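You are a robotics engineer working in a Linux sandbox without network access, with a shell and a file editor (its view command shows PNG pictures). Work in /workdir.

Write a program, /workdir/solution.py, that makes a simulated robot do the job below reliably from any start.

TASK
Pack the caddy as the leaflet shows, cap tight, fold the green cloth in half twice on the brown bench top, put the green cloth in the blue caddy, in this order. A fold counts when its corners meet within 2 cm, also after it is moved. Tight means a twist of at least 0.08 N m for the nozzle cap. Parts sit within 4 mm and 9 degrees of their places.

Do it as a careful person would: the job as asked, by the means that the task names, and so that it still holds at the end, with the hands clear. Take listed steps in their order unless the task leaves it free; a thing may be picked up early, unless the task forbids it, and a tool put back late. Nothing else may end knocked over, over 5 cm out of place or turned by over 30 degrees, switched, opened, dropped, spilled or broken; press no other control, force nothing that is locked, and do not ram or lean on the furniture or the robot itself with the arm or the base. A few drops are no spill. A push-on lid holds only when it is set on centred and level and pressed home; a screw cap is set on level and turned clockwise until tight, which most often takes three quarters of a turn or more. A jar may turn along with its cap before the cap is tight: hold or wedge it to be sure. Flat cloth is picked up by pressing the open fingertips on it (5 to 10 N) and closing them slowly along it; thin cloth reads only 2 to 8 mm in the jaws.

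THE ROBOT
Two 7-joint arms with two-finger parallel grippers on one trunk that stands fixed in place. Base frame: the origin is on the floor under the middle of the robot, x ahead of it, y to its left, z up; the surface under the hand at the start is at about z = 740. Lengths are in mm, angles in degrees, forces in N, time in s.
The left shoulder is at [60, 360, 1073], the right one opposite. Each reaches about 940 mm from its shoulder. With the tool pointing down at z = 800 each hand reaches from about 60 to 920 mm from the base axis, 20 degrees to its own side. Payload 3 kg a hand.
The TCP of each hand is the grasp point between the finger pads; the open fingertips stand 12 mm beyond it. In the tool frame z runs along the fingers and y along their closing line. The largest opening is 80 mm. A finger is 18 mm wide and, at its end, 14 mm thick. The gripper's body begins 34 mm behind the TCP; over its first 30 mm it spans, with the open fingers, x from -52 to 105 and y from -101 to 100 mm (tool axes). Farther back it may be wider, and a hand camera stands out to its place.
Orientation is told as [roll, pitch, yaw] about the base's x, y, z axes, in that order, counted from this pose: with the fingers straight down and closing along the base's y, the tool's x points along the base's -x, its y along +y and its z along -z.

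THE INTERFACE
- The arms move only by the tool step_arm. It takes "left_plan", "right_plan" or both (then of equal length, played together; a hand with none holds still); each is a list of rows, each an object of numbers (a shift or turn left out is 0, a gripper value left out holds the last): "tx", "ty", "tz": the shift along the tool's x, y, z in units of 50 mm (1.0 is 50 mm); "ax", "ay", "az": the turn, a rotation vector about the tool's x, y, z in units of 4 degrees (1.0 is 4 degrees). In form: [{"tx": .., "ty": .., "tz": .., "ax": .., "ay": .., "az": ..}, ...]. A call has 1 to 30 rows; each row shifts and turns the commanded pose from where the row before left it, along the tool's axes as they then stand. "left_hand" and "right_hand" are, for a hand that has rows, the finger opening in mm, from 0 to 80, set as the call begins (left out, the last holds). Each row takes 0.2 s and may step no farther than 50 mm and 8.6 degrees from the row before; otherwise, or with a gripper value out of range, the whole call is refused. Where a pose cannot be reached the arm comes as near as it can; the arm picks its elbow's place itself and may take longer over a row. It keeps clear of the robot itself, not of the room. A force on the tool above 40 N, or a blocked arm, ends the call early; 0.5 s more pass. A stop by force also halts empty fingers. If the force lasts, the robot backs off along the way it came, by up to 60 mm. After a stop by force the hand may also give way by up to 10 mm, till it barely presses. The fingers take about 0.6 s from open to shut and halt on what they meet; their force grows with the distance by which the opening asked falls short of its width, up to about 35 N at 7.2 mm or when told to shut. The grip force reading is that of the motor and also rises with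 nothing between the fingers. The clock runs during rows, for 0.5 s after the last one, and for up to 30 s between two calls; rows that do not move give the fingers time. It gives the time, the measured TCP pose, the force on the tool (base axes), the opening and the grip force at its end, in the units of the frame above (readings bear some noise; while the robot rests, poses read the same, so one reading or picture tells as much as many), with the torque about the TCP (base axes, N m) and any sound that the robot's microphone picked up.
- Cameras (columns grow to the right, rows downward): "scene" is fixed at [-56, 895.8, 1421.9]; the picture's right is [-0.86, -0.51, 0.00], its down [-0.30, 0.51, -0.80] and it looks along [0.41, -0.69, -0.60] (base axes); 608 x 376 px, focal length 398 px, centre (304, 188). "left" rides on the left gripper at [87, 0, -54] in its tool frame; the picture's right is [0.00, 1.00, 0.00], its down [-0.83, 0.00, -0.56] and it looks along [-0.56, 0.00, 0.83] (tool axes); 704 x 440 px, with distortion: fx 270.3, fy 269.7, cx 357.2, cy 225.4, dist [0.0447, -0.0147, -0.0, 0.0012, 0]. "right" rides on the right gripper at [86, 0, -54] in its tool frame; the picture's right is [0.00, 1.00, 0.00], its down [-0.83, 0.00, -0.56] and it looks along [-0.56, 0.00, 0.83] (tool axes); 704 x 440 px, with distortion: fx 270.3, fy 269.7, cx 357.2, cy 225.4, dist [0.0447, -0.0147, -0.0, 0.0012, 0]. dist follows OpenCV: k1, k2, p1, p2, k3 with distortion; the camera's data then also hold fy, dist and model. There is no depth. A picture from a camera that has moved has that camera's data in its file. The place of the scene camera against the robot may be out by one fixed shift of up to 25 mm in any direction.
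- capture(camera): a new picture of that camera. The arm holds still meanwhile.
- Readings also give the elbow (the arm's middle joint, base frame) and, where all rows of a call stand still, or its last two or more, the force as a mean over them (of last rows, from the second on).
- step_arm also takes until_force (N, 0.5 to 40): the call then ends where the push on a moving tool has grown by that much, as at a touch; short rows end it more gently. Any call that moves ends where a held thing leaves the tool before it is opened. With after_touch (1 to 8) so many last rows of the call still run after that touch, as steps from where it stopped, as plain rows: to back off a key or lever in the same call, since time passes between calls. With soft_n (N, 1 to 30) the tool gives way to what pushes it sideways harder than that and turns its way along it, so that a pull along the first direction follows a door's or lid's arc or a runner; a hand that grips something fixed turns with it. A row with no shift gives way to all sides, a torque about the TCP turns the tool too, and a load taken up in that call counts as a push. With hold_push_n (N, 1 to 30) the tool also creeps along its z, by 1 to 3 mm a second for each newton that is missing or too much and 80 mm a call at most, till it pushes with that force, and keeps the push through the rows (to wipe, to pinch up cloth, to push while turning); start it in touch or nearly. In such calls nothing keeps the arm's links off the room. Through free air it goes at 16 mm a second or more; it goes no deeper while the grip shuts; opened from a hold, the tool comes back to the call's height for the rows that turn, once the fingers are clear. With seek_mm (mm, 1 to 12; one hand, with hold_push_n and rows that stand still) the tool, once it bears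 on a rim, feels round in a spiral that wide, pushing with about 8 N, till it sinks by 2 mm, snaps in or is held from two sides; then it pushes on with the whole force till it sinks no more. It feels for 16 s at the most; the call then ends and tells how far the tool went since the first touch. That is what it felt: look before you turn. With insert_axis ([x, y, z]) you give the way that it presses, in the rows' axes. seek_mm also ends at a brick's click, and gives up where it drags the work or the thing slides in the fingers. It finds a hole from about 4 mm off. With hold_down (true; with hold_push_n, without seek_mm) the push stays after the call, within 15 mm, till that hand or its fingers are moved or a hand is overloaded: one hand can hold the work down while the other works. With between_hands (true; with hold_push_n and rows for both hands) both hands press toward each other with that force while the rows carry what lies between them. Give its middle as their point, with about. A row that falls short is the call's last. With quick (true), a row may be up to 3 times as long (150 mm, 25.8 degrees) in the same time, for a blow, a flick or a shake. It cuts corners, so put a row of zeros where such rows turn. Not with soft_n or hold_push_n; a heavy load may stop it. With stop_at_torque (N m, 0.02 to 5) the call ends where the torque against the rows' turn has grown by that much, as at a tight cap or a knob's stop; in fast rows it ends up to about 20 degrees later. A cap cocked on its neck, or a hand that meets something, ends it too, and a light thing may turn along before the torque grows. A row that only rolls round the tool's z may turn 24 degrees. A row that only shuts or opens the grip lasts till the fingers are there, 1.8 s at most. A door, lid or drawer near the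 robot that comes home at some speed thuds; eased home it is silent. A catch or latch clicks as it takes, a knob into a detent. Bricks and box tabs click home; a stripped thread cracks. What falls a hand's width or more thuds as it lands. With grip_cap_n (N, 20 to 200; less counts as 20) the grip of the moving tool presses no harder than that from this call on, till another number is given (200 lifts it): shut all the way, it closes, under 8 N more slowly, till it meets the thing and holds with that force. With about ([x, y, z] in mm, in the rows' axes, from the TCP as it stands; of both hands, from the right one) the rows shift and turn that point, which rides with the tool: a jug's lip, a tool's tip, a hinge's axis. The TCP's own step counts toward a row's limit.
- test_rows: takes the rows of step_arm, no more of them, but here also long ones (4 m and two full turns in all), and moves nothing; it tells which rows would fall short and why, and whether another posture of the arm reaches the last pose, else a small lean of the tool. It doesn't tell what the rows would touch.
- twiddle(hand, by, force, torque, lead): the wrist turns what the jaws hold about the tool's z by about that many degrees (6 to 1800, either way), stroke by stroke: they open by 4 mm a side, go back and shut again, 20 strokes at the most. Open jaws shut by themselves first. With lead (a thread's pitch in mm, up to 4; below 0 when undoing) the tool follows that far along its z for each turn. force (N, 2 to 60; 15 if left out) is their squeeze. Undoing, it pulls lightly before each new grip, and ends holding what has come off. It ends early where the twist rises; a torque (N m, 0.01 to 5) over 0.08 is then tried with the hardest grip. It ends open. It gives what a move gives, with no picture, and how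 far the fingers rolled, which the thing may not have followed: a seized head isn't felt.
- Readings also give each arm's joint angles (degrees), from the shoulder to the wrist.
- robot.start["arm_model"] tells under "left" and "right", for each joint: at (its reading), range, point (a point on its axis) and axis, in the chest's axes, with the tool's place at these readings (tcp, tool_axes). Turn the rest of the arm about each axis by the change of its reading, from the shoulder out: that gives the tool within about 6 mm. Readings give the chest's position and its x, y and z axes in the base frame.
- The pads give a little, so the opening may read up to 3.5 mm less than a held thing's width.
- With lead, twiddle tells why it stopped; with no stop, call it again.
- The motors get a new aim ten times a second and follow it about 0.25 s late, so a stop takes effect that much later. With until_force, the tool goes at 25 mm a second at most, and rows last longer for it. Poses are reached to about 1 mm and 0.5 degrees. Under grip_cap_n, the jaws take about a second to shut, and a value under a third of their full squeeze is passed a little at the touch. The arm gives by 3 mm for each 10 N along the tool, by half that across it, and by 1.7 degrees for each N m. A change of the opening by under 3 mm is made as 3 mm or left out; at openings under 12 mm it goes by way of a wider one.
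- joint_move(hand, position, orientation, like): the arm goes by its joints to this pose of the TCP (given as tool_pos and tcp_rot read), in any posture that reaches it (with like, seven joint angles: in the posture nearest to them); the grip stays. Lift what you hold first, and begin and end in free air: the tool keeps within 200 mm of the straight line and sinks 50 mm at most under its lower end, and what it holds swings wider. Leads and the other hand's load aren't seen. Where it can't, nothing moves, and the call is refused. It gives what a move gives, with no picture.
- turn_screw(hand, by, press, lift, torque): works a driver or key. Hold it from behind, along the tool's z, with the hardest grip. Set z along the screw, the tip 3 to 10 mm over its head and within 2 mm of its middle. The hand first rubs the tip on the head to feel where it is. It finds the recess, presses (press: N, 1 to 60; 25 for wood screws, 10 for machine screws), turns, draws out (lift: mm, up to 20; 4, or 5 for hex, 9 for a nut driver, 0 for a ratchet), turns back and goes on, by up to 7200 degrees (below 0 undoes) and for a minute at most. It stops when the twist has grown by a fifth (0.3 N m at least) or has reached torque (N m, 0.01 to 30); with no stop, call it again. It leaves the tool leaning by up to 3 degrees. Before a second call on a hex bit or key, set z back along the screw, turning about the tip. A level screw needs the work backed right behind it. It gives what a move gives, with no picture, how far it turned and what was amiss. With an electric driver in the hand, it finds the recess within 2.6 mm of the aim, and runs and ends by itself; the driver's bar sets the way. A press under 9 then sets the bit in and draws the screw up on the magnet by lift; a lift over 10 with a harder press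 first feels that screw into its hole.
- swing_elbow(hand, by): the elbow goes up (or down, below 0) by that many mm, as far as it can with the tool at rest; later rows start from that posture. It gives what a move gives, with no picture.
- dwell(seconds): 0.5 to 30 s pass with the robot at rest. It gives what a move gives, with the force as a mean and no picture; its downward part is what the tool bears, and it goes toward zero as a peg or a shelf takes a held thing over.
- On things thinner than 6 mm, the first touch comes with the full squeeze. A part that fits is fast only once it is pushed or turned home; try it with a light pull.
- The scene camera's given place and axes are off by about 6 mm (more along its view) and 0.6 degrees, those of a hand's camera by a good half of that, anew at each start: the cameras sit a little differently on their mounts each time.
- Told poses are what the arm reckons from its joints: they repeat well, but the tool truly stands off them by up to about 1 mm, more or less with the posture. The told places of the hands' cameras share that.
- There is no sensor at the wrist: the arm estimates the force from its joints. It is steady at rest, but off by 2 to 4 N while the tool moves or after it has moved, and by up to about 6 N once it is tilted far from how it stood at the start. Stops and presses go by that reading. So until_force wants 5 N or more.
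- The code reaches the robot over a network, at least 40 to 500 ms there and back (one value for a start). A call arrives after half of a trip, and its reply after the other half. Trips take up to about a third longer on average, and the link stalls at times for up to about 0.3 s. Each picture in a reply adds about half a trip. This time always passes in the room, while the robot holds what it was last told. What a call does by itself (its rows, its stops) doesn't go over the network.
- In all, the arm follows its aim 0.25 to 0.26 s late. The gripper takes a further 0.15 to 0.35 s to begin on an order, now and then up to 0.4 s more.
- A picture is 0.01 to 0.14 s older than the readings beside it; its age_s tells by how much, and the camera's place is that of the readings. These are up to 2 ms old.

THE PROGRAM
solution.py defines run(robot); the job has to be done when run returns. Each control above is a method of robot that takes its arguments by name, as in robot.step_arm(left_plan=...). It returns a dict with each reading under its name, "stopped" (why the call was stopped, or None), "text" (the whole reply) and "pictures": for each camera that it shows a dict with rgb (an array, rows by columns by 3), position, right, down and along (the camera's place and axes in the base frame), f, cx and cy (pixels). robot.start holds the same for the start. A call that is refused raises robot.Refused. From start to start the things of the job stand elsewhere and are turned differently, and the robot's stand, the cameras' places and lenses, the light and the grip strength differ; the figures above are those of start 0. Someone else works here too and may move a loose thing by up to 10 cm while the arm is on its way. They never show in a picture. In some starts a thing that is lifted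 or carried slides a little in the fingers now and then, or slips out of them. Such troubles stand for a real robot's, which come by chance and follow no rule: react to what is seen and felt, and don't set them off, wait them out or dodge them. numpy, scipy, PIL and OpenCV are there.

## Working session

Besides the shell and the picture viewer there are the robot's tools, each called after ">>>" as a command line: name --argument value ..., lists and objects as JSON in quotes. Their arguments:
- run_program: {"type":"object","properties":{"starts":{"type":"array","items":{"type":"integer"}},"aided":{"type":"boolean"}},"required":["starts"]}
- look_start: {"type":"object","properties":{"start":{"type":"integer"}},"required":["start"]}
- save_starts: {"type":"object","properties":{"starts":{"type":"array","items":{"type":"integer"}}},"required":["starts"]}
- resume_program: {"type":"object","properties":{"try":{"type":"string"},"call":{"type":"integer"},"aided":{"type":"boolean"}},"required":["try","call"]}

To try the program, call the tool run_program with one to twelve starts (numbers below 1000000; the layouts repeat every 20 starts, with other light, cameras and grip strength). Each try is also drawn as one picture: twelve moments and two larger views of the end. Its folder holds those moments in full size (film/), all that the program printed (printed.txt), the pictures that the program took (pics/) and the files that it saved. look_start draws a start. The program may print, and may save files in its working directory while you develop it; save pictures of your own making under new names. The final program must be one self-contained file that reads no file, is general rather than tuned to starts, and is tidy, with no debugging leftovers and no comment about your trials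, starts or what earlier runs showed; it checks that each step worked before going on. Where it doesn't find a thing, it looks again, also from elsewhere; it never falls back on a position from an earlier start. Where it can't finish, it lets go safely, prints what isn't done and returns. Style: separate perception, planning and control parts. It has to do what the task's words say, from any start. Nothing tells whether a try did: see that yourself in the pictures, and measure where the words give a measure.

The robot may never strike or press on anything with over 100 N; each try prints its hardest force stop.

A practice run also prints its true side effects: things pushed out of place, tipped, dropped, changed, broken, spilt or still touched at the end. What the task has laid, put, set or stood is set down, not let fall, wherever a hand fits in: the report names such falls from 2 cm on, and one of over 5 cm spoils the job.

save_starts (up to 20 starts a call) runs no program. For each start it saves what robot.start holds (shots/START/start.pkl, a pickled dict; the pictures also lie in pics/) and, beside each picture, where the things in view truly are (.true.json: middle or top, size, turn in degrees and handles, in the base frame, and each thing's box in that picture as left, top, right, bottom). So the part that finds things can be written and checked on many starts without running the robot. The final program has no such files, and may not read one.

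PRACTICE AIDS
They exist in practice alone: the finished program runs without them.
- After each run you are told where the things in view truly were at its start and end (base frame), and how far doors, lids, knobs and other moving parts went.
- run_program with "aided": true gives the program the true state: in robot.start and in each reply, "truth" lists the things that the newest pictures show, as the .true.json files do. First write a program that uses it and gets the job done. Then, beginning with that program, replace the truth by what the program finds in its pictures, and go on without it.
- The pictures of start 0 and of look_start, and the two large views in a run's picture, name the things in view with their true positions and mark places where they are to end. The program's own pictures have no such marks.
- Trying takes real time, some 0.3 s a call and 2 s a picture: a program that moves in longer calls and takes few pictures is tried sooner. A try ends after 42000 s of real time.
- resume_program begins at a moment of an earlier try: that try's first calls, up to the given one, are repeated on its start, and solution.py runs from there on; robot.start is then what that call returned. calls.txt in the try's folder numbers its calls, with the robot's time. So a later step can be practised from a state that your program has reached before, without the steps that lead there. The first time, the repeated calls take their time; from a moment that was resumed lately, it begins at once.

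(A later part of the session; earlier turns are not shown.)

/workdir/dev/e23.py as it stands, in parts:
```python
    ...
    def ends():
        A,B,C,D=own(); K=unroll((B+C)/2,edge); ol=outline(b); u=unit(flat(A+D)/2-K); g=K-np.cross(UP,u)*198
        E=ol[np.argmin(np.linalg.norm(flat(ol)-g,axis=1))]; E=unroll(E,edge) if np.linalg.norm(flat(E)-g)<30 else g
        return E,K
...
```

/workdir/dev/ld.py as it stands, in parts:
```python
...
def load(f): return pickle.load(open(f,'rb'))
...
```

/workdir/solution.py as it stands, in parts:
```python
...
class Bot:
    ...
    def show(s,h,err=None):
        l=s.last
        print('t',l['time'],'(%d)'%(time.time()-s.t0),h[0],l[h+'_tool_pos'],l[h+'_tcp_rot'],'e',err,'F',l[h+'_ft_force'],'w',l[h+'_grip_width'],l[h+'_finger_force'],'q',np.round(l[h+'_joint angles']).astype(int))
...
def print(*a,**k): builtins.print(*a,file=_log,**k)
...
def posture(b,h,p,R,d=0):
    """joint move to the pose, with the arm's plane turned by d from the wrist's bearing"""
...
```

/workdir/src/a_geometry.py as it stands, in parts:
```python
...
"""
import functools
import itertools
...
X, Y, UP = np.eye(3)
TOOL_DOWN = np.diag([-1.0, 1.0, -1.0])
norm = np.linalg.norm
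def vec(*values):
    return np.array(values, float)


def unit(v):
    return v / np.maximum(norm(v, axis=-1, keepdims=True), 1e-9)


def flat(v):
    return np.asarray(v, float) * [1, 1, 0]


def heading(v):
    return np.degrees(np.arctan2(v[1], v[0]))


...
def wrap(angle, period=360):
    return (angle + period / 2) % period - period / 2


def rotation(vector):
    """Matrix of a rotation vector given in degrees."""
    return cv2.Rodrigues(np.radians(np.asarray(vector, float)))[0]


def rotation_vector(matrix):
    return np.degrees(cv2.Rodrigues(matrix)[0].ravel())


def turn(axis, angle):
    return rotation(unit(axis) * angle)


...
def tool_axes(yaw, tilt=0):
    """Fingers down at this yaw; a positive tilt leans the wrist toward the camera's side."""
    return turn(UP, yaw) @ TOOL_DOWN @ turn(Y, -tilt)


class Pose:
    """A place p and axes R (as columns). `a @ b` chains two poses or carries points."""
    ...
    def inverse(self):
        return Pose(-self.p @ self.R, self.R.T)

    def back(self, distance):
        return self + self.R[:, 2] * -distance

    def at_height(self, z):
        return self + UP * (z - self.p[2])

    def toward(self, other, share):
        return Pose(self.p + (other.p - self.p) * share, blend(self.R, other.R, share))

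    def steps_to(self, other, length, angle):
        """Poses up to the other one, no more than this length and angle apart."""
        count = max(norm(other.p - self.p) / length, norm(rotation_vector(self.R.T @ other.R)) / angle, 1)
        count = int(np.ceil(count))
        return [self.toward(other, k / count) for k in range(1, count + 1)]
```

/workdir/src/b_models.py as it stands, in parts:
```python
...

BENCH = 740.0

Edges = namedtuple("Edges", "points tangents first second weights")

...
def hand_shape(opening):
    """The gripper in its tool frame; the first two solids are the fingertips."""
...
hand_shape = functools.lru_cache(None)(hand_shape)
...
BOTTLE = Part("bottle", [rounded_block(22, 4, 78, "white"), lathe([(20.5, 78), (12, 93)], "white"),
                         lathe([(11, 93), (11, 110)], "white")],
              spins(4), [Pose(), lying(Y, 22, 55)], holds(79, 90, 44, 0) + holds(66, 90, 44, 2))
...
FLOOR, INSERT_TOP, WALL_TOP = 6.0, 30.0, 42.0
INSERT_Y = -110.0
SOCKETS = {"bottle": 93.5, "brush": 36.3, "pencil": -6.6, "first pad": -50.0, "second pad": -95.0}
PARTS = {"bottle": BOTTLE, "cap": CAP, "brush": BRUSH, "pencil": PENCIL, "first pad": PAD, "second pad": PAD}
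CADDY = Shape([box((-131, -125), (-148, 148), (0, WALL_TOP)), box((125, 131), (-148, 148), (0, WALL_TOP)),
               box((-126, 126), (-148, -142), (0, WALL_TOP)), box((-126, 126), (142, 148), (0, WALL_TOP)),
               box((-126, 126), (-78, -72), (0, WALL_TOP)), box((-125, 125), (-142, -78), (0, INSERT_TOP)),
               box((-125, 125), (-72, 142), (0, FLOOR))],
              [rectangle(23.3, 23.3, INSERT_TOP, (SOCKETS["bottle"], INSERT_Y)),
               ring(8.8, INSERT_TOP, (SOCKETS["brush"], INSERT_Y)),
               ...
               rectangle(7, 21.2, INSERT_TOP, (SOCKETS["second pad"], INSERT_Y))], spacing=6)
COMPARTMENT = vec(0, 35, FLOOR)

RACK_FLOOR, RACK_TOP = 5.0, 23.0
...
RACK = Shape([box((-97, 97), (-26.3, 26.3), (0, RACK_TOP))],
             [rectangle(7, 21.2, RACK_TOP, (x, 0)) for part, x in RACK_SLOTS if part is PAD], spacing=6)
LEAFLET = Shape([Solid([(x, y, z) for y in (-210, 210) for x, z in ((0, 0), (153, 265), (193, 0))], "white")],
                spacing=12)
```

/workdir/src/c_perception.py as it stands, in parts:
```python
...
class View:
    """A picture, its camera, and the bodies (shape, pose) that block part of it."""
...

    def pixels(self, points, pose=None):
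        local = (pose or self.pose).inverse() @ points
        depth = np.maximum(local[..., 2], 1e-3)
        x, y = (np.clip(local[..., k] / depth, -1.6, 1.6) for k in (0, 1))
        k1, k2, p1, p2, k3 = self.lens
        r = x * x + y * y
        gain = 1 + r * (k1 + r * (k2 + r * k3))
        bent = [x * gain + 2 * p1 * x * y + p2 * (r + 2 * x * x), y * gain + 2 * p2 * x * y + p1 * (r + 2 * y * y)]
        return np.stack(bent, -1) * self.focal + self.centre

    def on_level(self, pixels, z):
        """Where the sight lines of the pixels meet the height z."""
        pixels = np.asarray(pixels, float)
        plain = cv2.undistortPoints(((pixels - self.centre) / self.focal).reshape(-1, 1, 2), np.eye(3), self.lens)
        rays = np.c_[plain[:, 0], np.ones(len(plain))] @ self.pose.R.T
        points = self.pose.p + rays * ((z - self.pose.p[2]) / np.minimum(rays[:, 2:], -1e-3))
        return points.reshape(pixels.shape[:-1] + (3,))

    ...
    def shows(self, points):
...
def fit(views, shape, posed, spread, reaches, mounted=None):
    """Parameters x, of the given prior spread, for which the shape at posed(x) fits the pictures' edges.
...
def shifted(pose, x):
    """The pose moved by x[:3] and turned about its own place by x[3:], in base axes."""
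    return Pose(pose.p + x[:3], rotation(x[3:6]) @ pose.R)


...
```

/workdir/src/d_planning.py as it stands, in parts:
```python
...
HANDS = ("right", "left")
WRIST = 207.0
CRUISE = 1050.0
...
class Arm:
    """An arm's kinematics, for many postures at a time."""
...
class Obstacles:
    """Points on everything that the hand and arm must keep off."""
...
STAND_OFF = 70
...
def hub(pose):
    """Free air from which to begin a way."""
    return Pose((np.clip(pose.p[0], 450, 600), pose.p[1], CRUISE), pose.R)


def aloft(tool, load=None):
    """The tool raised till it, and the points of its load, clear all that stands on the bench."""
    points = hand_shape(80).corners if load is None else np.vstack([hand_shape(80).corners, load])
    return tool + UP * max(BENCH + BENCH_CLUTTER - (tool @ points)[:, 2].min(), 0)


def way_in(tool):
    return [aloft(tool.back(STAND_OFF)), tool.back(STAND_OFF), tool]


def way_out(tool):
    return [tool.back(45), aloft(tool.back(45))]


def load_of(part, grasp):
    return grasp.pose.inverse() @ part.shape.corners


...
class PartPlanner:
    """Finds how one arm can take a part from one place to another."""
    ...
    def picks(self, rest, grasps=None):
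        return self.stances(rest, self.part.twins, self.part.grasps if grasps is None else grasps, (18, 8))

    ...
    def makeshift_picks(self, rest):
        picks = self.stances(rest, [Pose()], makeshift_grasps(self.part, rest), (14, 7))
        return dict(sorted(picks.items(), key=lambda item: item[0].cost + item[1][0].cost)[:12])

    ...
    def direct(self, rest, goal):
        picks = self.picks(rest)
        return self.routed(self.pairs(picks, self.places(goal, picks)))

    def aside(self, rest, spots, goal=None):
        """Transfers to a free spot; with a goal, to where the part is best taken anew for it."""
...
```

```bash
cd /workdir && python3 - <<'E'
s=open('src/d_planning.py').read()
s=s.replace("    return Pose((np.clip(pose.p[0], 450, 600), pose.p[1], CRUISE), pose.R)","    wrist = pose.back(WRIST).p\n    return pose.at_height(CRUISE) + X * (np.clip(wrist[0], 450, 580) - wrist[0])")
s+='''

def viewpoint(arm, eye, yaw, tilt):
    """The tool pose that puts the hand's camera at the eye, or as near to it as is comfortable."""
    tool = Pose(eye, tool_axes(yaw, tilt)) @ Pose(-CAMERA)
    reach = flat(tool.back(WRIST).p - arm.shoulder)
    return tool + unit(reach) * (np.clip(norm(reach), 350, 660) - norm(reach))
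'''
open('src/d_planning.py','w').write(s)
s=open('src/b_models.py').read()
s=s.replace("BENCH = 740.0\n","BENCH = 740.0\nCAMERA = vec(87, 0, -54)\n")
s=s.replace("COMPARTMENT = vec(0, 35, FLOOR)","COMPARTMENT = vec(0, 35, FLOOR)\nCAP_SEAT = 95.0")
open('src/b_models.py','w').write(s)
s=open('src/c_perception.py').read()
s=s.replace('''    def pixels(self, points, pose=None):''','''    def among(self, bodies):
        view = copy.copy(self)
        view.blockers = self.blockers + list(bodies)
        return view

    def pixels(self, points, pose=None):''')
s+='''

def refine(views, shape, pose, reaches=(8, 5, 3, 2, 2), loose=False):
    """A pose fitted to the pictures, and the share of edges found; loose lets it rise and lean too."""
    spread = (8, 8, 4, 4, 4, 8) if loose else (8, 8, 0.3, 0.1, 0.1, 8)
    x, quality = fit(views, shape, lambda x: shifted(pose, x), spread, reaches)
    return shifted(pose, x), quality


def refine_grasp(view, tool, part, grasp):
    """The grasp as the picture shows it, and the share of edges found."""
    def held(x):
        return Pose(x[:3], rotation(x[3:])) @ grasp.pose.inverse()

    x, quality = fit([view], part.shape, lambda x: tool @ held(x), (2, 0.3, 2, 0.5, 3, 0.7), (10, 6, 4, 2, 2))
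    return grasp._replace(pose=held(x).inverse()), quality


def calibrate(views, caddy):
    """The true seat of the views' camera on its mount, and the caddy's pose, fitted together."""
    def mounted(x):
        return Pose(x[6:9], rotation(x[9:]))

    spread = (5, 5, 0.5, 0.02, 0.02, 2, 3, 3, 3, 0.4, 0.4, 0.4)
    x, quality = fit(views, CADDY, lambda x: shifted(caddy, x), spread, (7, 5, 3, 2, 2, 2), mounted)
    return mounted(x), shifted(caddy, x), quality


class Scene:
    """Where the things are, as last seen."""

    SHAPES = {"caddy": CADDY, "rack": RACK, "leaflet": LEAFLET, **{name: part.shape for name, part in PARTS.items()}}

    def __init__(self):
        self.poses = {}
        self.clutter = np.zeros((0, 3))

    def bodies(self, *without):
        return [(self.SHAPES[name], pose) for name, pose in self.poses.items() if name not in without]

    def clouds(self, *without):
        return [pose @ shape.points for shape, pose in self.bodies(*without)] + [self.clutter]

    def seat(self, name):
        if name == "cap":
            return self.poses["bottle"] + UP * CAP_SEAT
        return self.poses["caddy"] @ Pose((SOCKETS[name], INSERT_Y, FLOOR))

    def refit(self, name, views, bodies=(), **options):
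        views = [view.among(self.bodies(name) + list(bodies)) for view in views]
        return refine(views, self.SHAPES[name], self.poses[name], **options)
'''
open('src/c_perception.py','w').write(s)
E
sed -i 's/^import functools/import copy\nimport functools/' src/a_geometry.py
cat > src/e_control.py <<'E'

# ======================================================================================
# Control
# ======================================================================================


class Trouble(Exception):
    """A step went wrong; it may be tried again."""


class Slipped(Trouble):
    """The held thing has left the fingers."""


class Body:
    """The robot's arms and cameras, driven by poses."""

    def __init__(self, robot):
        self.robot, self.reading = robot, robot.start
        self.arms = {hand: Arm(robot.start, hand) for hand in HANDS}
        self.mounts = {hand: Pose() for hand in HANDS}
        self.aim = {hand: self.pose(hand) for hand in HANDS}

    def pose(self, hand):
        angles = Rotation.from_euler("xyz", self.reading[hand + "_tcp_rot"], degrees=True)
        return Pose(self.reading[hand + "_tool_pos"], angles.as_matrix() @ TOOL_DOWN)

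    def joints(self, hand):
        return np.array(self.reading[hand + "_joint angles"], float)

    def opening(self, hand):
        return self.reading[hand + "_grip_width"]

    def look(self, hand):
        picture = self.robot.capture(camera=hand)["pictures"][hand]
        return View(picture, self.mounts[hand], [(hand_shape(round(self.opening(hand))), self.pose(hand))])

    def call(self, control, hands, **arguments):
        """Uses a control that leaves the hands wherever it ends."""
        try:
            self.reading = getattr(self.robot, control)(**arguments)
        except self.robot.Refused as refusal:
            raise Trouble(f"{control} was refused: {refusal}")
        self.aim.update({hand: self.pose(hand) for hand in hands})

    def rows(self, ways, length, angle):
        """Equally many rows for each hand, through the poses of its way."""
        here, rows = {hand: self.aim[hand] for hand in ways}, {hand: [] for hand in ways}
        for poses in zip(*ways.values()):
            count = max(len(here[hand].steps_to(pose, length, angle)) for hand, pose in zip(ways, poses))
            for hand, pose in zip(ways, poses):
                stops = [here[hand].toward(pose, k / count) for k in range(count + 1)]
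                for step in (a.inverse() @ b for a, b in zip(stops, stops[1:])):
                    numbers = [*step.p / 50, *rotation_vector(step.R) / 4]
                    rows[hand].append(dict(zip(("tx", "ty", "tz", "ax", "ay", "az"), map(float, numbers))))
                here[hand] = pose
        return rows

    def move(self, ways, length=45, angle=8, opening=None, rest=0, **options):
        """Leads the hands through their ways together. True if that ended early at the touch asked for."""
        rows = {hand: plan + [{}] * rest for hand, plan in self.rows(ways, length, angle).items()}
        if opening is not None:
            options.update({hand + "_hand": float(opening) for hand in ways})
        for first in range(0, len(next(iter(rows.values()))), 30):
            self.call("step_arm", ways, **{hand + "_plan": rows[hand][first:first + 30] for hand in ways}, **options)
            stopped = self.reading["stopped"]
            if stopped and "left the tool" in stopped:
                raise Slipped("the held thing left the fingers")
            if stopped and "until_force" in options and "as much as was asked" in stopped:
                return True
            if stopped or "out of reach" in self.reading["text"]:
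                raise Trouble(stopped or "a pose was out of reach")
        for hand, way in ways.items():
            if "hold_push_n" not in options and norm(self.aim[hand].p - way[-1].p) < 4:
                self.aim[hand] = way[-1]
        return False

    def go(self, hand, *poses, **options):
        return self.move({hand: poses}, **options)

    def exactly(self, hand, pose):
        """The aim under which the hand, which stands a little off its aim, comes to the pose."""
        now, aim = self.pose(hand), self.aim[hand]
        return Pose(pose.p + aim.p - now.p, aim.R @ now.R.T @ pose.R)

    def grip(self, hands, opening, rest=2, **options):
        self.move({hand: [self.aim[hand]] for hand in hands}, opening=opening, rest=rest, **options)

    def enter(self, hand, route):
        """Takes the hand from free air to the first pose of a route, in the route's posture."""
        first = route.way[0]
        if route.by_rows:
            self.go(hand, first)
            return
        self.go(hand, hub(self.aim[hand]))
        angles = Rotation.from_matrix(first.R @ TOOL_DOWN).as_euler("xyz", degrees=True)
        self.call("joint_move", [hand], hand=hand, position=first.p.tolist(), orientation=angles.tolist(),
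                  like=route.joints.tolist())

    def enter_any(self, hand, routes):
        """Enters the first of the routes that the robot takes, and gives its index."""
        for k, route in enumerate(routes[:6]):
            try:
                self.enter(hand, route if k == 0 else route._replace(by_rows=False))
                return k
            except Trouble:
                continue
        raise Trouble("the arm found no way there")

    def reach(self, hand, pose):
        """From free air to another pose in free air."""
        arm, state = self.arms[hand], (self.joints(hand), self.aim[hand])
        routes = arm.routes([[pose]], *state, by_rows_only=True)[0]
        if not routes or routes[0].cost > 3:
            routes = arm.routes([[hub(pose), pose]], *state)[0]
        self.enter_any(hand, routes)
        if len(routes[0].way) > 1:
            self.go(hand, pose)
E
cat > src/f_packing.py <<'E'

# ======================================================================================
# The job: packing
# ======================================================================================

HAND = "right"
TIGHT = 0.14
SURVEY = (((-70, -150, 320), 0, -28), ((30, -340, 320), 90, -10), ((30, 10, 320), -90, -10),
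          ((190, -170, 320), 0, -28))
SPOTS = ((0, 0), (55, 0), (-55, 0), (0, 45), (0, -45))
CORNER_SPOTS = ((85, 70), (-85, 70), (85, 0), (-85, 0))


class Packer:
    def __init__(self, body, scene):
        self.body, self.scene = body, scene
        self.packed = []

    def survey(self):
        """Looks at the caddy and the bench beside it from several sides."""
        body, scene, views = self.body, self.scene, []
        body.grip([HAND], 80, rest=0)
        for eye, yaw, tilt in SURVEY:
            body.reach(HAND, viewpoint(body.arms[HAND], scene.poses["caddy"].p + eye, yaw, tilt))
            views.append(body.look(HAND))
        body.mounts[HAND], scene.poses["caddy"], quality = calibrate(views, scene.poses["caddy"])
        find_things(scene, views, self.packed)

    def planner(self, name, *without):
        obstacles = Obstacles(self.scene.clouds(name, *without))
        return PartPlanner(self.body.arms[HAND], self.body.joints(HAND), self.body.aim[HAND], obstacles, PARTS[name])

    def spots(self, offsets):
        return [self.scene.poses["caddy"] @ (COMPARTMENT + (x, y, 0)) for x, y in offsets]

    def sight(self, name, frame):
        """The part's frame as the hand's camera sees it now; it must be about where it was."""
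        self.scene.poses[name] = frame
        seen, quality = self.scene.refit(name, [self.body.look(HAND)])
        part = PARTS[name]
        if quality < 0.3 or norm(seen @ part.middle - frame @ part.middle) > 9:
            del self.scene.poses[name]
            raise Trouble(f"the {name} is not where it was")
        return seen

    def take(self, name, transfers):
        """Picks the part up by the best transfer that the arm enters, and gives that transfer."""
        body = self.body
        transfer = transfers[body.enter_any(HAND, [transfer.route for transfer in transfers])]
        grasp, frame = transfer.grasp, transfer.pick.frame
        body.go(HAND, *way_in(transfer.pick.tool)[:2], opening=transfer.pick.opening)
        frame = self.sight(name, frame)
        body.go(HAND, (frame @ grasp.pose).back(35), length=20)
        frame = self.sight(name, frame)
        tool = body.exactly(HAND, frame @ grasp.pose)
        if body.go(HAND, tool.back(28), tool, length=6, until_force=10):
            raise Trouble(f"the hand met something on its way to the {name}")
        body.grip([HAND], 0, rest=3)
        if not grasp.width - 6 < body.opening(HAND) < grasp.width + 3:
            body.grip([HAND], transfer.pick.opening)
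            raise Trouble(f"the fingers did not close on the {name}")
        del self.scene.poses[name]
        body.go(HAND, tool + UP * 30, length=8)
        body.go(HAND, aloft(tool, load_of(PARTS[name], grasp)), length=25)
        return transfer

    def bring(self, name, transfer, height):
        """Carries the part to this height over its goal; gives the picture there, and the grasp as it shows."""
        body, part, grasp = self.body, PARTS[name], transfer.grasp
        place = transfer.place.tool
        body.go(HAND, aloft(place, load_of(part, grasp)), place + UP * height, length=35)
        view = body.look(HAND)
        seen, quality = refine_grasp(view, body.pose(HAND), part, grasp)
        grasp = seen if quality > 0.25 else grasp
        return view.among([(part.shape, body.pose(HAND) @ grasp.pose.inverse())]), grasp

    def feel_in(self, tool, reach):
        axis = tool.R.T @ -UP
        self.body.call("step_arm", [HAND], **{HAND + "_plan": [{}] * 3}, hold_push_n=8, seek_mm=reach,
                       insert_axis=axis.tolist())

    def let_go(self, opening):
        body = self.body
        body.grip([HAND], opening)
        out = way_out(body.aim[HAND])
        body.go(HAND, out[0], length=12)

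    def rise(self):
        self.body.go(HAND, aloft(self.body.aim[HAND]), length=30)

    def set_aside(self, name, transfers):
        transfer = self.take(name, transfers)
        _, grasp = self.bring(name, transfer, 45)
        tool = transfer.place.frame @ grasp.pose
        self.body.go(HAND, tool + UP * 6, length=12)
        self.body.go(HAND, tool + UP * 0.3, length=1.5, until_force=6)
        self.scene.poses[name] = transfer.place.frame
        self.let_go(transfer.place.opening)
        self.sight(name, transfer.place.frame)
        self.rise()

    def insert(self, name, transfers):
        body, scene, depth = self.body, self.scene, INSERT_TOP - FLOOR
        transfer = self.take(name, transfers)
        twin = scene.seat(name).inverse() @ transfer.place.frame
        view, grasp = self.bring(name, transfer, depth + 22)
        scene.poses["caddy"], quality = scene.refit("caddy", [view], reaches=(5, 3, 2, 2))
        tool = scene.seat(name) @ twin @ grasp.pose
        body.go(HAND, body.exactly(HAND, tool + UP * (depth + 4)), length=8)
        aim = body.exactly(HAND, tool)
        if body.go(HAND, aim + UP * (depth + 4), aim + UP * (depth - 7), length=1.5, until_force=6):
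            self.feel_in(tool, 4)
            aim = body.aim[HAND].at_height(aim.p[2])
        if body.pose(HAND).p[2] - tool.p[2] > 1.5:
            body.go(HAND, aim + UP * 0.3, length=2.5, until_force=8)
        if body.pose(HAND).p[2] - tool.p[2] > depth - 8:
            raise Trouble(f"the {name} does not go in")
        self.let_go(transfer.place.opening)
        scene.poses[name] = scene.seat(name) @ twin
        scene.poses[name], quality = scene.refit(name, [body.look(HAND)], loose=True, reaches=(5, 3, 2, 2))
        self.rise()

    def screw_on(self, name, transfers):
        body, scene = self.body, self.scene
        transfer = self.take(name, transfers)
        twin = scene.seat(name).inverse() @ transfer.place.frame
        view, grasp = self.bring(name, transfer, BOTTLE.height - CAP_SEAT + 15)
        scene.poses["bottle"], quality = scene.refit("bottle", [view], reaches=(5, 3, 2, 2))
        tool = scene.seat(name) @ twin @ grasp.pose
        body.go(HAND, body.exactly(HAND, tool + UP * (BOTTLE.height - CAP_SEAT + 4)), length=6)
        body.go(HAND, body.exactly(HAND, tool), length=1.2, until_force=5)
        view = body.look(HAND)
        self.let_go(transfer.place.opening)
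        view = body.look(HAND)
        scene.poses[name] = scene.seat(name) + UP * 5
        scene.poses[name], quality = scene.refit(name, [view], loose=True)
        self.rise()
        tool = Pose(scene.poses["bottle"].p, tool_axes(0)).at_height(scene.poses[name].p[2] + 11)
        body.reach(HAND, tool.back(STAND_OFF))
        body.look(HAND)
        body.go(HAND, tool.back(30), opening=44)
        body.go(HAND, body.exactly(HAND, tool), length=6, until_force=10)
        for _ in range(3):
            body.call("twiddle", [HAND], hand=HAND, by=720, force=20, torque=TIGHT, lead=3)
            body.look(HAND)
        self.let_go(44)
        body.look(HAND)
        self.rise()

    def boxed_in(self, name):
        planner, rest = self.planner(name), self.scene.poses[name]
        return not planner.picks(rest) and not planner.makeshift_picks(rest)

    def free_cap(self):
        """Sets the cap aside beforehand if the seated bottle would bar the way to it."""
        scene, bottle = self.scene, self.scene.poses["bottle"]
        scene.poses["bottle"] = scene.seat("bottle")
        barred = self.boxed_in("cap")
        goal, scene.poses["bottle"] = scene.seat("cap"), bottle
        if barred:
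            if self.boxed_in("cap"):
                self.set_aside("bottle", self.planner("bottle").aside(bottle, self.spots(CORNER_SPOTS)))
            self.set_aside("cap", self.planner("cap").aside(scene.poses["cap"], self.spots(SPOTS), goal))

    def pack(self, name):
        if name == "bottle":
            self.free_cap()
        for _ in range(3):
            planner, rest, goal = self.planner(name), self.scene.poses[name], self.scene.seat(name)
            transfers = planner.direct(rest, goal)
            if not transfers or transfers[0].cost > 30:
                others = planner.aside(rest, self.spots(SPOTS), goal)
                if others and (not transfers or others[0].cost + 15 < transfers[0].cost):
                    self.set_aside(name, others)
                    continue
            (self.screw_on if name == "cap" else self.insert)(name, transfers)
            return self.packed.append(name)

    def run(self):
        body = self.body
        body.reach("left", Pose((480, 520, CRUISE), tool_axes(0)))
        body.reach(HAND, viewpoint(body.arms[HAND], vec(480, -150, 1230), 0, -34))
        self.scene.poses["caddy"] = find_caddy(body.look(HAND))
        self.survey()
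        for name in PARTS:
            self.pack(name)
E
cat > src/z_run.py <<'E'


def run(robot):
    Packer(Body(robot), Scene()).run()
E
cat > dev/log.py <<'E'


# ---------------- dev: logging
import os,re,time,pickle,builtins,traceback,sys
np.set_printoptions(precision=1,suppress=True,linewidth=220)
_log=open('log.txt','a',buffering=1); T0=time.time()
def log(*a): builtins.print(*a,file=_log)
def start_no():
    m=re.search(r'start(\d+)',os.getcwd()); return int(m.group(1)) if m else -1
def where(): return '>'.join(f.name for f in traceback.extract_stack() if f.filename==__file__ and f.name not in ('where','run','wrapped','call','move','go','__call__','<lambda>','traced','_run'))
def ps(T): return '%s/%s'%(np.round(T.p,1),np.round([heading(T.R[:,0]) if T.R[2,2]>.7 else heading(T.R[:,2]),np.degrees(np.arccos(np.clip(T.R[2,2],-1,1)))],1)) if T is not None else 'None'
class Spy:
    def __init__(s,r): s.r=r; s.start=r.start; s.Refused=r.Refused; s.n=0; s.k=0; s.last=r.start; s.truth=r.start.get('truth'); globals()['SPY']=s
    def __getattr__(s,name):
        def wrapped(**kw):
            try: r=getattr(s.r,name)(**kw)
            except s.r.Refused as e: log('   REFUSED',name,e); raise
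            s.n+=1; s.truth=r.get('truth',s.truth)
            if name=='capture':
                cam=kw['camera']; pic=dict(r['pictures'][cam]); pic['rgb']=cv2.imencode('.png',pic['rgb'])[1]
                pickle.dump(dict(pic=pic,cam=cam,where=where(),truth=s.truth,name=globals().get('NOW'),reading={k:v for k,v in s.last.items() if k not in('pictures','truth')},mount=[(m.p,m.R) for m in [BODY.mounts.get(cam,Pose())]][0],scene={k:(v.p,v.R) for k,v in SCENE.poses.items()}),open('v%03d.pkl'%s.k,'wb'))
                log('   #%d pic v%03d'%(s.n,s.k),where()); s.k+=1; return r
            s.last=r; hs=[h for h in HANDS if h+'_plan' in kw or kw.get('hand')==h]
            ex=[l for l in r['text'].split('\n') if l and not re.match(r'(left_|right_|time|chest|left joints|right joints|stops so far|stopped: None)',l)]
            log('   #%d %s t%.0f(%d)'%(s.n,name[:5],r['time'],time.time()-T0),where().split('>')[-1],{k:v for k,v in kw.items() if k in('until_force','hold_push_n','seek_mm')} or '',*['%s %s %s F%s w%s q%s'%(h[0],r[h+'_tool_pos'],r[h+'_tcp_rot'],r[h+'_ft_force'],r[h+'_grip_width'],np.round(r[h+'_joint angles']).astype(int).tolist()) for h in hs],ex or '')
            return r
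        return wrapped
def trace(owner,name,show=None,before=None):
    f=owner[name] if isinstance(owner,dict) else getattr(owner,name)
    def traced(*a,**k):
        if before: before(*a,**k)
        t=time.process_time()
        try: r=f(*a,**k)
        except Exception as e: log('!!',name,type(e).__name__,e); raise
        if show: log(name,show(r,*a,**k),'[%.1fs]'%(time.process_time()-t))
        return r
    if isinstance(owner,dict): owner[name]=traced
    else: setattr(owner,name,traced)
TN={'bottle':'square bottle','cap':'nozzle cap','brush':'round brush','pencil':'flat pencil','first pad':'clamp pad','second pad':'clamp pad','caddy':'blue caddy','leaflet':'leaflet'}
def tru(name,pose):
    if not SPY.truth or name not in TN or pose is None: return ''
    c=pose@(PARTS[name].middle if name in PARTS else UP*21); ts=[t for t in SPY.truth if t['name']==TN[name] and 'centre' in t]
    if not ts: return 'unseen'
    t=min(ts,key=lambda t:norm(c-t['centre'])); return 'err %s true %s yaw %s tilt %s'%(c-t['centre'],t['centre'],t['yaw'],t['tilt'])
dd=lambda T:'(%d,%d)'%(wrap(heading(T.R[:,1])-90),round(np.degrees(np.arctan2(-T.R[2,0],-T.R[2,2]))))
def show_plan(r,*a,**k): return 'NONE' if not r else 'n%d c%.0f w%.0f/%d %s %s rows %s'%(len(r),r[0].cost,r[0].grasp.width,r[0].pick.opening,dd(r[0].pick.tool),dd(r[0].place.tool),r[0].route.by_rows)
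G=globals()
trace(PartPlanner,'direct',show_plan); trace(PartPlanner,'aside',show_plan)
trace(Scene,'refit',lambda r,s,n,*a,**k:'%s %s q%.2f %s'%(n,ps(r[0]),r[1],tru(n,r[0])))
trace(G,'refine_grasp',lambda r,v,t,p,g:'d %s rot %s q%.2f %s'%((r[0].pose.inverse()@g.pose).p,rotation_vector((r[0].pose.inverse()@g.pose).R),r[1],tru(NOW,t@r[0].pose.inverse())))
trace(G,'calibrate',lambda r,*a:'%s %s %s q%.2f'%(r[0].p,np.round(rotation_vector(r[0].R),2).tolist(),ps(r[1]),r[2]))
trace(Packer,'take',None,lambda s,n,t:(G.update(NOW=n),log('== TAKE',n)))
trace(Body,'__init__',None,lambda s,r:G.update(BODY=s)); trace(Scene,'__init__',None,lambda s:G.update(SCENE=s))
_run=run
def run(robot):
    try: _run(Spy(robot))
    except Exception: log(traceback.format_exc()); builtins.print('CRASH',traceback.format_exc()[-200:])
E
cat > dev/aid.py <<'E'
# ---------------- dev: truth stubs
def true_pose(t,part):
    c=np.array(t['centre']); R=turn(UP,t['yaw']+90) if t['tilt']<45 else turn(UP,t['yaw'])@turn(Y,90)
    return Pose(c-R@part.middle,R)
def find_caddy(view):
    t=[t for t in SPY.truth if t['name']=='blue caddy' and 'centre' in t][0]; return Pose((*t['centre'][:2],740),turn(UP,t['yaw']+90))
def find_things(scene,views,packed):
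    T={}
    for k in range(SPY.k-5,SPY.k):
        for t in pickle.load(open('v%03d.pkl'%k,'rb'))['truth']: T[t['name'],tuple(t.get('centre',()))]=t
    scene.poses['rack']=scene.poses['caddy']+(-32,-210,0); scene.poses['leaflet']=scene.poses['caddy']+(277,36,0); done=set()
    for name,part in PARTS.items():
        key=min((k for k in T if k[0]==TN[name] and k not in done),key=lambda k:-k[1][0]); done.add(key); scene.poses[name]=true_pose(T[key],part)
    for k,t in T.items():
        if k[0]=='leaflet': scene.poses['leaflet']=Pose((k[1][0]-96.5,k[1][1],740))
    for name in scene.poses:
        if name!='caddy': scene.refit(name,views)
E
cat > mk.sh <<'E'
#!/bin/bash
# mk.sh [dev files...]: build solution.py
cd /workdir; (cat src/[a-z]_*.py; for f in "$@"; do cat dev/$f.py; done) > solution.py; python3 -m py_compile solution.py
E
chmod +x mk.sh; ./mk.sh log aid; sed -i 's/\[a-f\]_/[a-y]_/' dev/ld.py; wc -l solution.py
```

```text
1184 solution.py
```

>>> run_program --starts '[3,4,8]' --aided true

```text
start 3: the program ran to its end; ended at 5 s after 3 calls; force stops 0; side effects: none; picture: runs/033_start3/film.png
truly, at the start (base frame, mm): square bottle middle [709.0, -182.0, 795.0], turned 178.0 degrees; round brush middle [553.0, -320.0, 808.0], turned -90.0 degrees; flat pencil middle [507.0, -320.0, 806.0], turned -90.0 degrees; clamp pad middle [523.0, -282.0, 770.0], turned 5.0 degrees; clamp pad middle [417.0, -320.0, 775.0], turned -90.0 degrees; nozzle cap middle [757.0, -294.0, 755.0], turned -111.0 degrees; green cloth middle [595.0, 295.0, 741.0], its own corners [[363.0, 421.0, 741.0], [421.0, 105.0, 741.0], [818.0, 174.0, 741.0], [759.0, 490.0, 741.0]], 100% lying open; brown bench top top [695.0, 85.0, 740.0], turned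 -90.0 degrees; blue caddy top [520.0, -75.0, 746.0], turned -90.0 degrees; green rib middle [471.0, -422.0, 761.0], turned -90.0 degrees; blue caddy middle [520.0, -110.0, 761.0], turned -90.0 degrees; black rib middle [466.0, -459.0, 761.0], turned -90.0 degrees; red rib middle [476.0, -496.0, 761.0], turned -90.0 degrees; tip block middle [662.0, -441.0, 760.0], turned -90.0 degrees; blue rib middle [469.0, -533.0, 761.0], turned -90.0 degrees; white rib middle [464.0, -570.0, 761.0], turned -90.0 degrees
truly, at the end (base frame, mm): square bottle middle [709.0, -182.0, 795.0], turned 178.0 degrees; round brush middle [553.0, -320.0, 808.0], turned -90.0 degrees; flat pencil middle [507.0, -320.0, 806.0], turned -90.0 degrees; clamp pad middle [523.0, -282.0, 770.0], turned 5.0 degrees; clamp pad middle [417.0, -320.0, 775.0], turned -90.0 degrees; nozzle cap middle [757.0, -294.0, 755.0], turned -111.0 degrees; green cloth middle [595.0, 295.0, 741.0], its own corners [[363.0, 421.0, 741.0], [421.0, 105.0, 741.0], [818.0, 174.0, 741.0], [759.0, 490.0, 741.0]], 100% lying open; brown bench top top [695.0, 85.0, 740.0], turned -90.0 degrees; blue caddy top [520.0, -75.0, 746.0], turned -90.0 degrees; clamp screw middle [687.0, 598.0, 831.0], turned -90.0 degrees; upright c-clamp middle [671.0, 598.0, 793.0], turned -90.0 degrees; clamp screw middle [687.0, 673.0, 831.0], turned -90.0 degrees; blue caddy middle [520.0, -110.0, 761.0], turned -90.0 degrees
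CRASH caddy' and 'centre' in t][0]; return Pose((*t['centre'][:2],740),turn(UP,t['yaw']+90))
      ~~~~~~~~~~~~~~~~~~~~~~~~~~~~~~~~~~~~~~~~~~~~~~~~~~~~~~~~~~~~~~~~~~~^^^
IndexError: list index out of range

start 4: the program ran to its end; ended at 4 s after 3 calls; force stops 0; side effects: none; picture: runs/033_start4/film.png
truly, at the start (base frame, mm): square bottle middle [689.0, -250.0, 795.0], turned 81.0 degrees; round brush middle [503.0, -370.0, 808.0], turned -90.0 degrees; flat pencil middle [457.0, -370.0, 806.0], turned -90.0 degrees; clamp pad middle [427.0, -416.0, 770.0], turned -167.0 degrees; clamp pad middle [551.0, -407.0, 770.0], turned -173.0 degrees; nozzle cap middle [646.0, -338.0, 755.0], turned 26.0 degrees; green cloth middle [557.0, 244.0, 741.0], its own corners [[375.0, 436.0, 741.0], [333.0, 118.0, 741.0], [731.0, 60.0, 741.0], [774.0, 379.0, 741.0]], 100% lying open; brown bench top top [645.0, 35.0, 740.0], turned -90.0 degrees; blue caddy top [470.0, -125.0, 746.0], turned -90.0 degrees; tip block middle [613.0, -490.0, 760.0], turned -90.0 degrees; blue caddy middle [470.0, -160.0, 761.0], turned -90.0 degrees; leaflet middle [861.0, -191.0, 873.0], turned -92.0 degrees; green rib middle [421.0, -472.0, 761.0], turned -90.0 degrees; root block middle [628.0, -565.0, 757.0], turned -90.0 degrees; black rib middle [416.0, -509.0, 761.0], turned -90.0 degrees; red rib middle [427.0, -546.0, 761.0], turned -90.0 degrees
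truly, at the end (base frame, mm): square bottle middle [689.0, -250.0, 795.0], turned 81.0 degrees; round brush middle [503.0, -370.0, 808.0], turned -90.0 degrees; flat pencil middle [457.0, -370.0, 806.0], turned -90.0 degrees; clamp pad middle [427.0, -416.0, 770.0], turned -167.0 degrees; clamp pad middle [551.0, -407.0, 770.0], turned -173.0 degrees; nozzle cap middle [646.0, -338.0, 755.0], turned 26.0 degrees; green cloth middle [557.0, 244.0, 741.0], its own corners [[375.0, 436.0, 741.0], [333.0, 118.0, 741.0], [731.0, 60.0, 741.0], [774.0, 379.0, 741.0]], 100% lying open; brown bench top top [645.0, 35.0, 740.0], turned -90.0 degrees; blue caddy top [470.0, -125.0, 746.0], turned -90.0 degrees; clamp screw middle [637.0, 548.0, 831.0], turned -90.0 degrees; clamp screw middle [637.0, 623.0, 831.0], turned -90.0 degrees; upright c-clamp middle [620.0, 548.0, 793.0], turned -90.0 degrees; iron weight middle [405.0, 575.0, 770.0], turned -90.0 degrees; star knob middle [505.0, 580.0, 750.0], turned -90.0 degrees; upright c-clamp middle [620.0, 623.0, 793.0], turned -90.0 degrees; star knob middle [505.0, 655.0, 750.0], turned -90.0 degrees
CRASH caddy' and 'centre' in t][0]; return Pose((*t['centre'][:2],740),turn(UP,t['yaw']+90))
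      ~~~~~~~~~~~~~~~~~~~~~~~~~~~~~~~~~~~~~~~~~~~~~~~~~~~~~~~~~~~~~~~~~~~^^^
IndexError: list index out of range

start 8: the program ran to its end; ended at 5 s after 3 calls; force stops 0; side effects: none; picture: runs/033_start8/film.png
truly, at the start (base frame, mm): square bottle middle [622.0, -328.0, 795.0], turned 139.0 degrees; round brush middle [553.0, -320.0, 808.0], turned -90.0 degrees; flat pencil middle [507.0, -320.0, 806.0], turned -90.0 degrees; clamp pad middle [462.0, -320.0, 775.0], turned -90.0 degrees; clamp pad middle [417.0, -320.0, 775.0], turned -90.0 degrees; nozzle cap middle [703.0, -309.0, 755.0], turned -151.0 degrees; green cloth middle [591.0, 295.0, 741.0], its own corners [[380.0, 455.0, 741.0], [391.0, 133.0, 741.0], [793.0, 142.0, 741.0], [783.0, 463.0, 741.0]], 100% lying open; brown bench top top [695.0, 85.0, 740.0], turned -90.0 degrees; blue caddy top [520.0, -75.0, 746.0], turned -90.0 degrees; green rib middle [471.0, -422.0, 761.0], turned -90.0 degrees; blue caddy middle [520.0, -110.0, 761.0], turned -90.0 degrees; black rib middle [466.0, -459.0, 761.0], turned -90.0 degrees; red rib middle [476.0, -496.0, 761.0], turned -90.0 degrees; blue rib middle [469.0, -533.0, 761.0], turned -90.0 degrees; tip block middle [662.0, -441.0, 760.0], turned -90.0 degrees; white rib middle [464.0, -570.0, 761.0], turned -90.0 degrees
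truly, at the end (base frame, mm): square bottle middle [622.0, -328.0, 795.0], turned 139.0 degrees; round brush middle [553.0, -320.0, 808.0], turned -90.0 degrees; flat pencil middle [507.0, -320.0, 806.0], turned -90.0 degrees; clamp pad middle [462.0, -320.0, 775.0], turned -90.0 degrees; clamp pad middle [417.0, -320.0, 775.0], turned -90.0 degrees; nozzle cap middle [703.0, -309.0, 755.0], turned -151.0 degrees; green cloth middle [591.0, 295.0, 741.0], its own corners [[380.0, 455.0, 741.0], [391.0, 133.0, 741.0], [793.0, 142.0, 741.0], [783.0, 463.0, 741.0]], 100% lying open; brown bench top top [695.0, 85.0, 740.0], turned -90.0 degrees; blue caddy top [520.0, -75.0, 746.0], turned -90.0 degrees; clamp screw middle [687.0, 598.0, 831.0], turned -90.0 degrees; upright c-clamp middle [671.0, 598.0, 793.0], turned -90.0 degrees; blue caddy middle [520.0, -110.0, 761.0], turned -90.0 degrees
CRASH caddy' and 'centre' in t][0]; return Pose((*t['centre'][:2],740),turn(UP,t['yaw']+90))
      ~~~~~~~~~~~~~~~~~~~~~~~~~~~~~~~~~~~~~~~~~~~~~~~~~~~~~~~~~~~~~~~~~~~^^^
IndexError: list index out of range
```

```bash
cd /workdir && cat runs/033_start3/log.txt | head -8 | cut -c1-250; ls runs/033_start3/pics; python3 -c "
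import pickle
d=pickle.load(open('runs/033_start3/v000.pkl','rb')); print([(t['name'],'centre' in t) for t in d['truth']])
import cv2; cv2.imwrite('dev/v.png',cv2.imdecode(d['pic']['rgb'],1)[...,::-1])"
```

```text
   #1 step_ t3(5) enter  l [480.9, 519.0, 1050.5] [0.0, 0.1, 0.0] F[-0.8, 0.2, -1.2] w80.1 q[-2, -16, -18, 138, -6, 57, -16] 
   #2 step_ t5(8) enter  r [521.8, -150.1, 1136.7] [-0.1, 33.9, -0.2] F[-0.2, 2.9, -1.8] w80.1 q[10, 12, 10, 92, 10, 108, 22] 
   #3 pic v000 look
Traceback (most recent call last):
  File "solution.py", line 1166, in run
    try: _run(Spy(robot))
         ~~~~^^^^^^^^^^^^
  File "solution.py", line 1110, in run
000_left.json
000_left.png
000_right.json
000_right.png
000_scene.json
000_scene.png
003_right.json
003_right.png
[('square bottle', True), ('round brush', True), ('flat pencil', True), ('clamp pad', True), ('clamp pad', True), ('nozzle cap', True), ('green cloth', True), ('brown bench top', False), ('blue caddy', False), ('clamp screw', True), ('iron weight', True), ('upright c-clamp', True), ('star knob', True), ('clamp screw', True), ('upright c-clamp', True), ('star knob', True)]
```

View /workdir/dev/v.png

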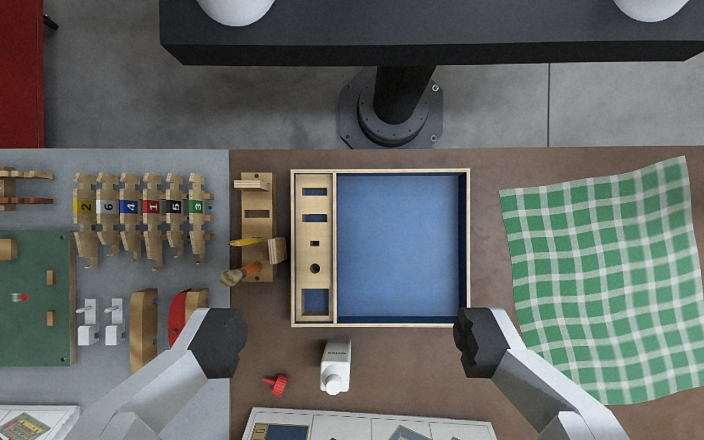

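```bash
cd /workdir && cat >> src/c_perception.py <<'E'


def blobs(mask, count):
    """The pixels of the largest connected patches of a mask."""
    _, labels, stats, _ = cv2.connectedComponentsWithStats(mask.astype(np.uint8), connectivity=4)
    order = np.argsort(-stats[1:, cv2.CC_STAT_AREA])[:count] + 1
    return [np.argwhere(labels == k)[:, ::-1] for k in order]


def find_caddy(view):
    red, green, blue = cv2.GaussianBlur(view.rgb, (0, 0), 1).transpose(2, 0, 1) + 2
    guesses = []
    for pixels in blobs((blue > 1.4 * red) & (blue > 1.1 * green), 3):
        outline = view.on_level(cv2.convexHull(pixels)[:, 0], BENCH + WALL_TOP)
        (x, y), size, angle = cv2.minAreaRect(outline[:, :2].astype(np.float32))
        if min(size) > 120 and max(size) < 330:
            for yaw in angle + np.arange(4) * 90:
                guess = Pose((x, y, BENCH), turn(UP, yaw)) @ Pose(-flat(COMPARTMENT))
                guesses.append(refine([view], CADDY, guess, (12, 8, 5, 3, 2), loose=True))
    pose, quality = max(guesses, key=lambda guess: guess[1], default=(None, 0))
    return Pose(flat(pose.p) + UP * BENCH, turn(UP, heading(pose.R[:, 0]))) if quality > 0.3 else None
E
python3 - <<'E'
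s=open('dev/aid.py').read(); i=s.index('def find_caddy'); j=s.index('def find_things'); s=s[:i]+s[j:]
s=s.replace("scene.poses['leaflet']=Pose((k[1][0]-96.5,k[1][1],740))","scene.poses['leaflet']=Pose((k[1][0],k[1][1],740),turn(UP,t['yaw']+90))@Pose((-96.5,0,0))")
s=s.replace("    T={}\n","    T={(t['name'],tuple(t.get('centre',()))):t for t in SPY.start['truth'] if t['name']=='leaflet'}\n")
open('dev/aid.py','w').write(s)
E
cat >> dev/ld.py <<'E'
def rec(f):
    d=load(f); d['pic']['rgb']=cv2.imdecode(d['pic']['rgb'],1); r=d['reading']; h=d['cam']
    if h in HANDS:
        d['tool']=Pose(r[h+'_tool_pos'],Rotation.from_euler('xyz',r[h+'_tcp_rot'],degrees=True).as_matrix()@TOOL_DOWN)
        d['view']=View(d['pic'],Pose(*d['mount']),[(hand_shape(round(r[h+'_grip_width'])),d['tool'])])
    else: d['view']=View(d['pic'])
    d['scene']={k:Pose(*v) for k,v in d['scene'].items()}; return d
E
python3 - <<'E'
exec(open('/workdir/dev/ld.py').read())
for n in (3,4,8):
    d=rec(f'runs/033_start{n}/v000.pkl'); p=find_caddy(d['view']); print(p.p,heading(p.R[:,0]))
E
./mk.sh log aid
```

```text
Traceback (most recent call last):
  File "<stdin>", line 3, in <module>
AttributeError: 'NoneType' object has no attribute 'p'
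```

>>> run_program --starts '[3,4]' --aided true

```text
start 3: the program ran to its end; ended at 5 s after 4 calls; force stops 0; side effects: none; picture: runs/034_start3/film.png
truly, at the start (base frame, mm): square bottle middle [709.0, -182.0, 795.0], turned 178.0 degrees; round brush middle [553.0, -320.0, 808.0], turned -90.0 degrees; flat pencil middle [507.0, -320.0, 806.0], turned -90.0 degrees; clamp pad middle [523.0, -282.0, 770.0], turned 5.0 degrees; clamp pad middle [417.0, -320.0, 775.0], turned -90.0 degrees; nozzle cap middle [757.0, -294.0, 755.0], turned -111.0 degrees; green cloth middle [595.0, 295.0, 741.0], its own corners [[363.0, 421.0, 741.0], [421.0, 105.0, 741.0], [818.0, 174.0, 741.0], [759.0, 490.0, 741.0]], 100% lying open; brown bench top top [695.0, 85.0, 740.0], turned -90.0 degrees; blue caddy top [520.0, -75.0, 746.0], turned -90.0 degrees; green rib middle [471.0, -422.0, 761.0], turned -90.0 degrees; blue caddy middle [520.0, -110.0, 761.0], turned -90.0 degrees; black rib middle [466.0, -459.0, 761.0], turned -90.0 degrees; red rib middle [476.0, -496.0, 761.0], turned -90.0 degrees; tip block middle [662.0, -441.0, 760.0], turned -90.0 degrees; blue rib middle [469.0, -533.0, 761.0], turned -90.0 degrees; white rib middle [464.0, -570.0, 761.0], turned -90.0 degrees
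truly, at the end (base frame, mm): square bottle middle [709.0, -182.0, 795.0], turned 178.0 degrees; round brush middle [553.0, -320.0, 808.0], turned -90.0 degrees; flat pencil middle [507.0, -320.0, 806.0], turned -90.0 degrees; clamp pad middle [523.0, -282.0, 770.0], turned 5.0 degrees; clamp pad middle [417.0, -320.0, 775.0], turned -90.0 degrees; nozzle cap middle [757.0, -294.0, 755.0], turned -111.0 degrees; green cloth middle [595.0, 295.0, 741.0], its own corners [[363.0, 421.0, 741.0], [421.0, 105.0, 741.0], [818.0, 174.0, 741.0], [759.0, 490.0, 741.0]], 100% lying open; brown bench top top [695.0, 85.0, 740.0], turned -90.0 degrees; blue caddy top [520.0, -75.0, 746.0], turned -90.0 degrees; clamp screw middle [687.0, 598.0, 831.0], turned -90.0 degrees; upright c-clamp middle [671.0, 598.0, 793.0], turned -90.0 degrees; clamp screw middle [687.0, 673.0, 831.0], turned -90.0 degrees; blue caddy middle [520.0, -110.0, 761.0], turned -90.0 degrees
CRASH AND, viewpoint(body.arms[HAND], scene.poses["caddy"].p + eye, yaw, tilt))
                                                ^^^^^^^^^^^^^^^^^^^^^^
AttributeError: 'NoneType' object has no attribute 'p'

start 4: the program ran to its end; ended at 5 s after 4 calls; force stops 0; side effects: none; picture: runs/034_start4/film.png
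truly, at the start (base frame, mm): square bottle middle [689.0, -250.0, 795.0], turned 81.0 degrees; round brush middle [503.0, -370.0, 808.0], turned -90.0 degrees; flat pencil middle [457.0, -370.0, 806.0], turned -90.0 degrees; clamp pad middle [427.0, -416.0, 770.0], turned -167.0 degrees; clamp pad middle [551.0, -407.0, 770.0], turned -173.0 degrees; nozzle cap middle [646.0, -338.0, 755.0], turned 26.0 degrees; green cloth middle [557.0, 244.0, 741.0], its own corners [[375.0, 436.0, 741.0], [333.0, 118.0, 741.0], [731.0, 60.0, 741.0], [774.0, 379.0, 741.0]], 100% lying open; brown bench top top [645.0, 35.0, 740.0], turned -90.0 degrees; blue caddy top [470.0, -125.0, 746.0], turned -90.0 degrees; tip block middle [613.0, -490.0, 760.0], turned -90.0 degrees; blue caddy middle [470.0, -160.0, 761.0], turned -90.0 degrees; leaflet middle [861.0, -191.0, 873.0], turned -92.0 degrees; green rib middle [421.0, -472.0, 761.0], turned -90.0 degrees; root block middle [628.0, -565.0, 757.0], turned -90.0 degrees; black rib middle [416.0, -509.0, 761.0], turned -90.0 degrees; red rib middle [427.0, -546.0, 761.0], turned -90.0 degrees
truly, at the end (base frame, mm): square bottle middle [689.0, -250.0, 795.0], turned 81.0 degrees; round brush middle [503.0, -370.0, 808.0], turned -90.0 degrees; flat pencil middle [457.0, -370.0, 806.0], turned -90.0 degrees; clamp pad middle [427.0, -416.0, 770.0], turned -167.0 degrees; clamp pad middle [551.0, -407.0, 770.0], turned -173.0 degrees; nozzle cap middle [646.0, -338.0, 755.0], turned 26.0 degrees; green cloth middle [557.0, 244.0, 741.0], its own corners [[375.0, 436.0, 741.0], [333.0, 118.0, 741.0], [731.0, 60.0, 741.0], [774.0, 379.0, 741.0]], 100% lying open; brown bench top top [645.0, 35.0, 740.0], turned -90.0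 degrees; blue caddy top [470.0, -125.0, 746.0], turned -90.0 degrees; clamp screw middle [637.0, 548.0, 831.0], turned -90.0 degrees; clamp screw middle [637.0, 623.0, 831.0], turned -90.0 degrees; upright c-clamp middle [620.0, 548.0, 793.0], turned -90.0 degrees; iron weight middle [405.0, 575.0, 770.0], turned -90.0 degrees; star knob middle [505.0, 580.0, 750.0], turned -90.0 degrees; upright c-clamp middle [620.0, 623.0, 793.0], turned -90.0 degrees; star knob middle [505.0, 655.0, 750.0], turned -90.0 degrees
CRASH AND, viewpoint(body.arms[HAND], scene.poses["caddy"].p + eye, yaw, tilt))
                                                ^^^^^^^^^^^^^^^^^^^^^^
AttributeError: 'NoneType' object has no attribute 'p'
```

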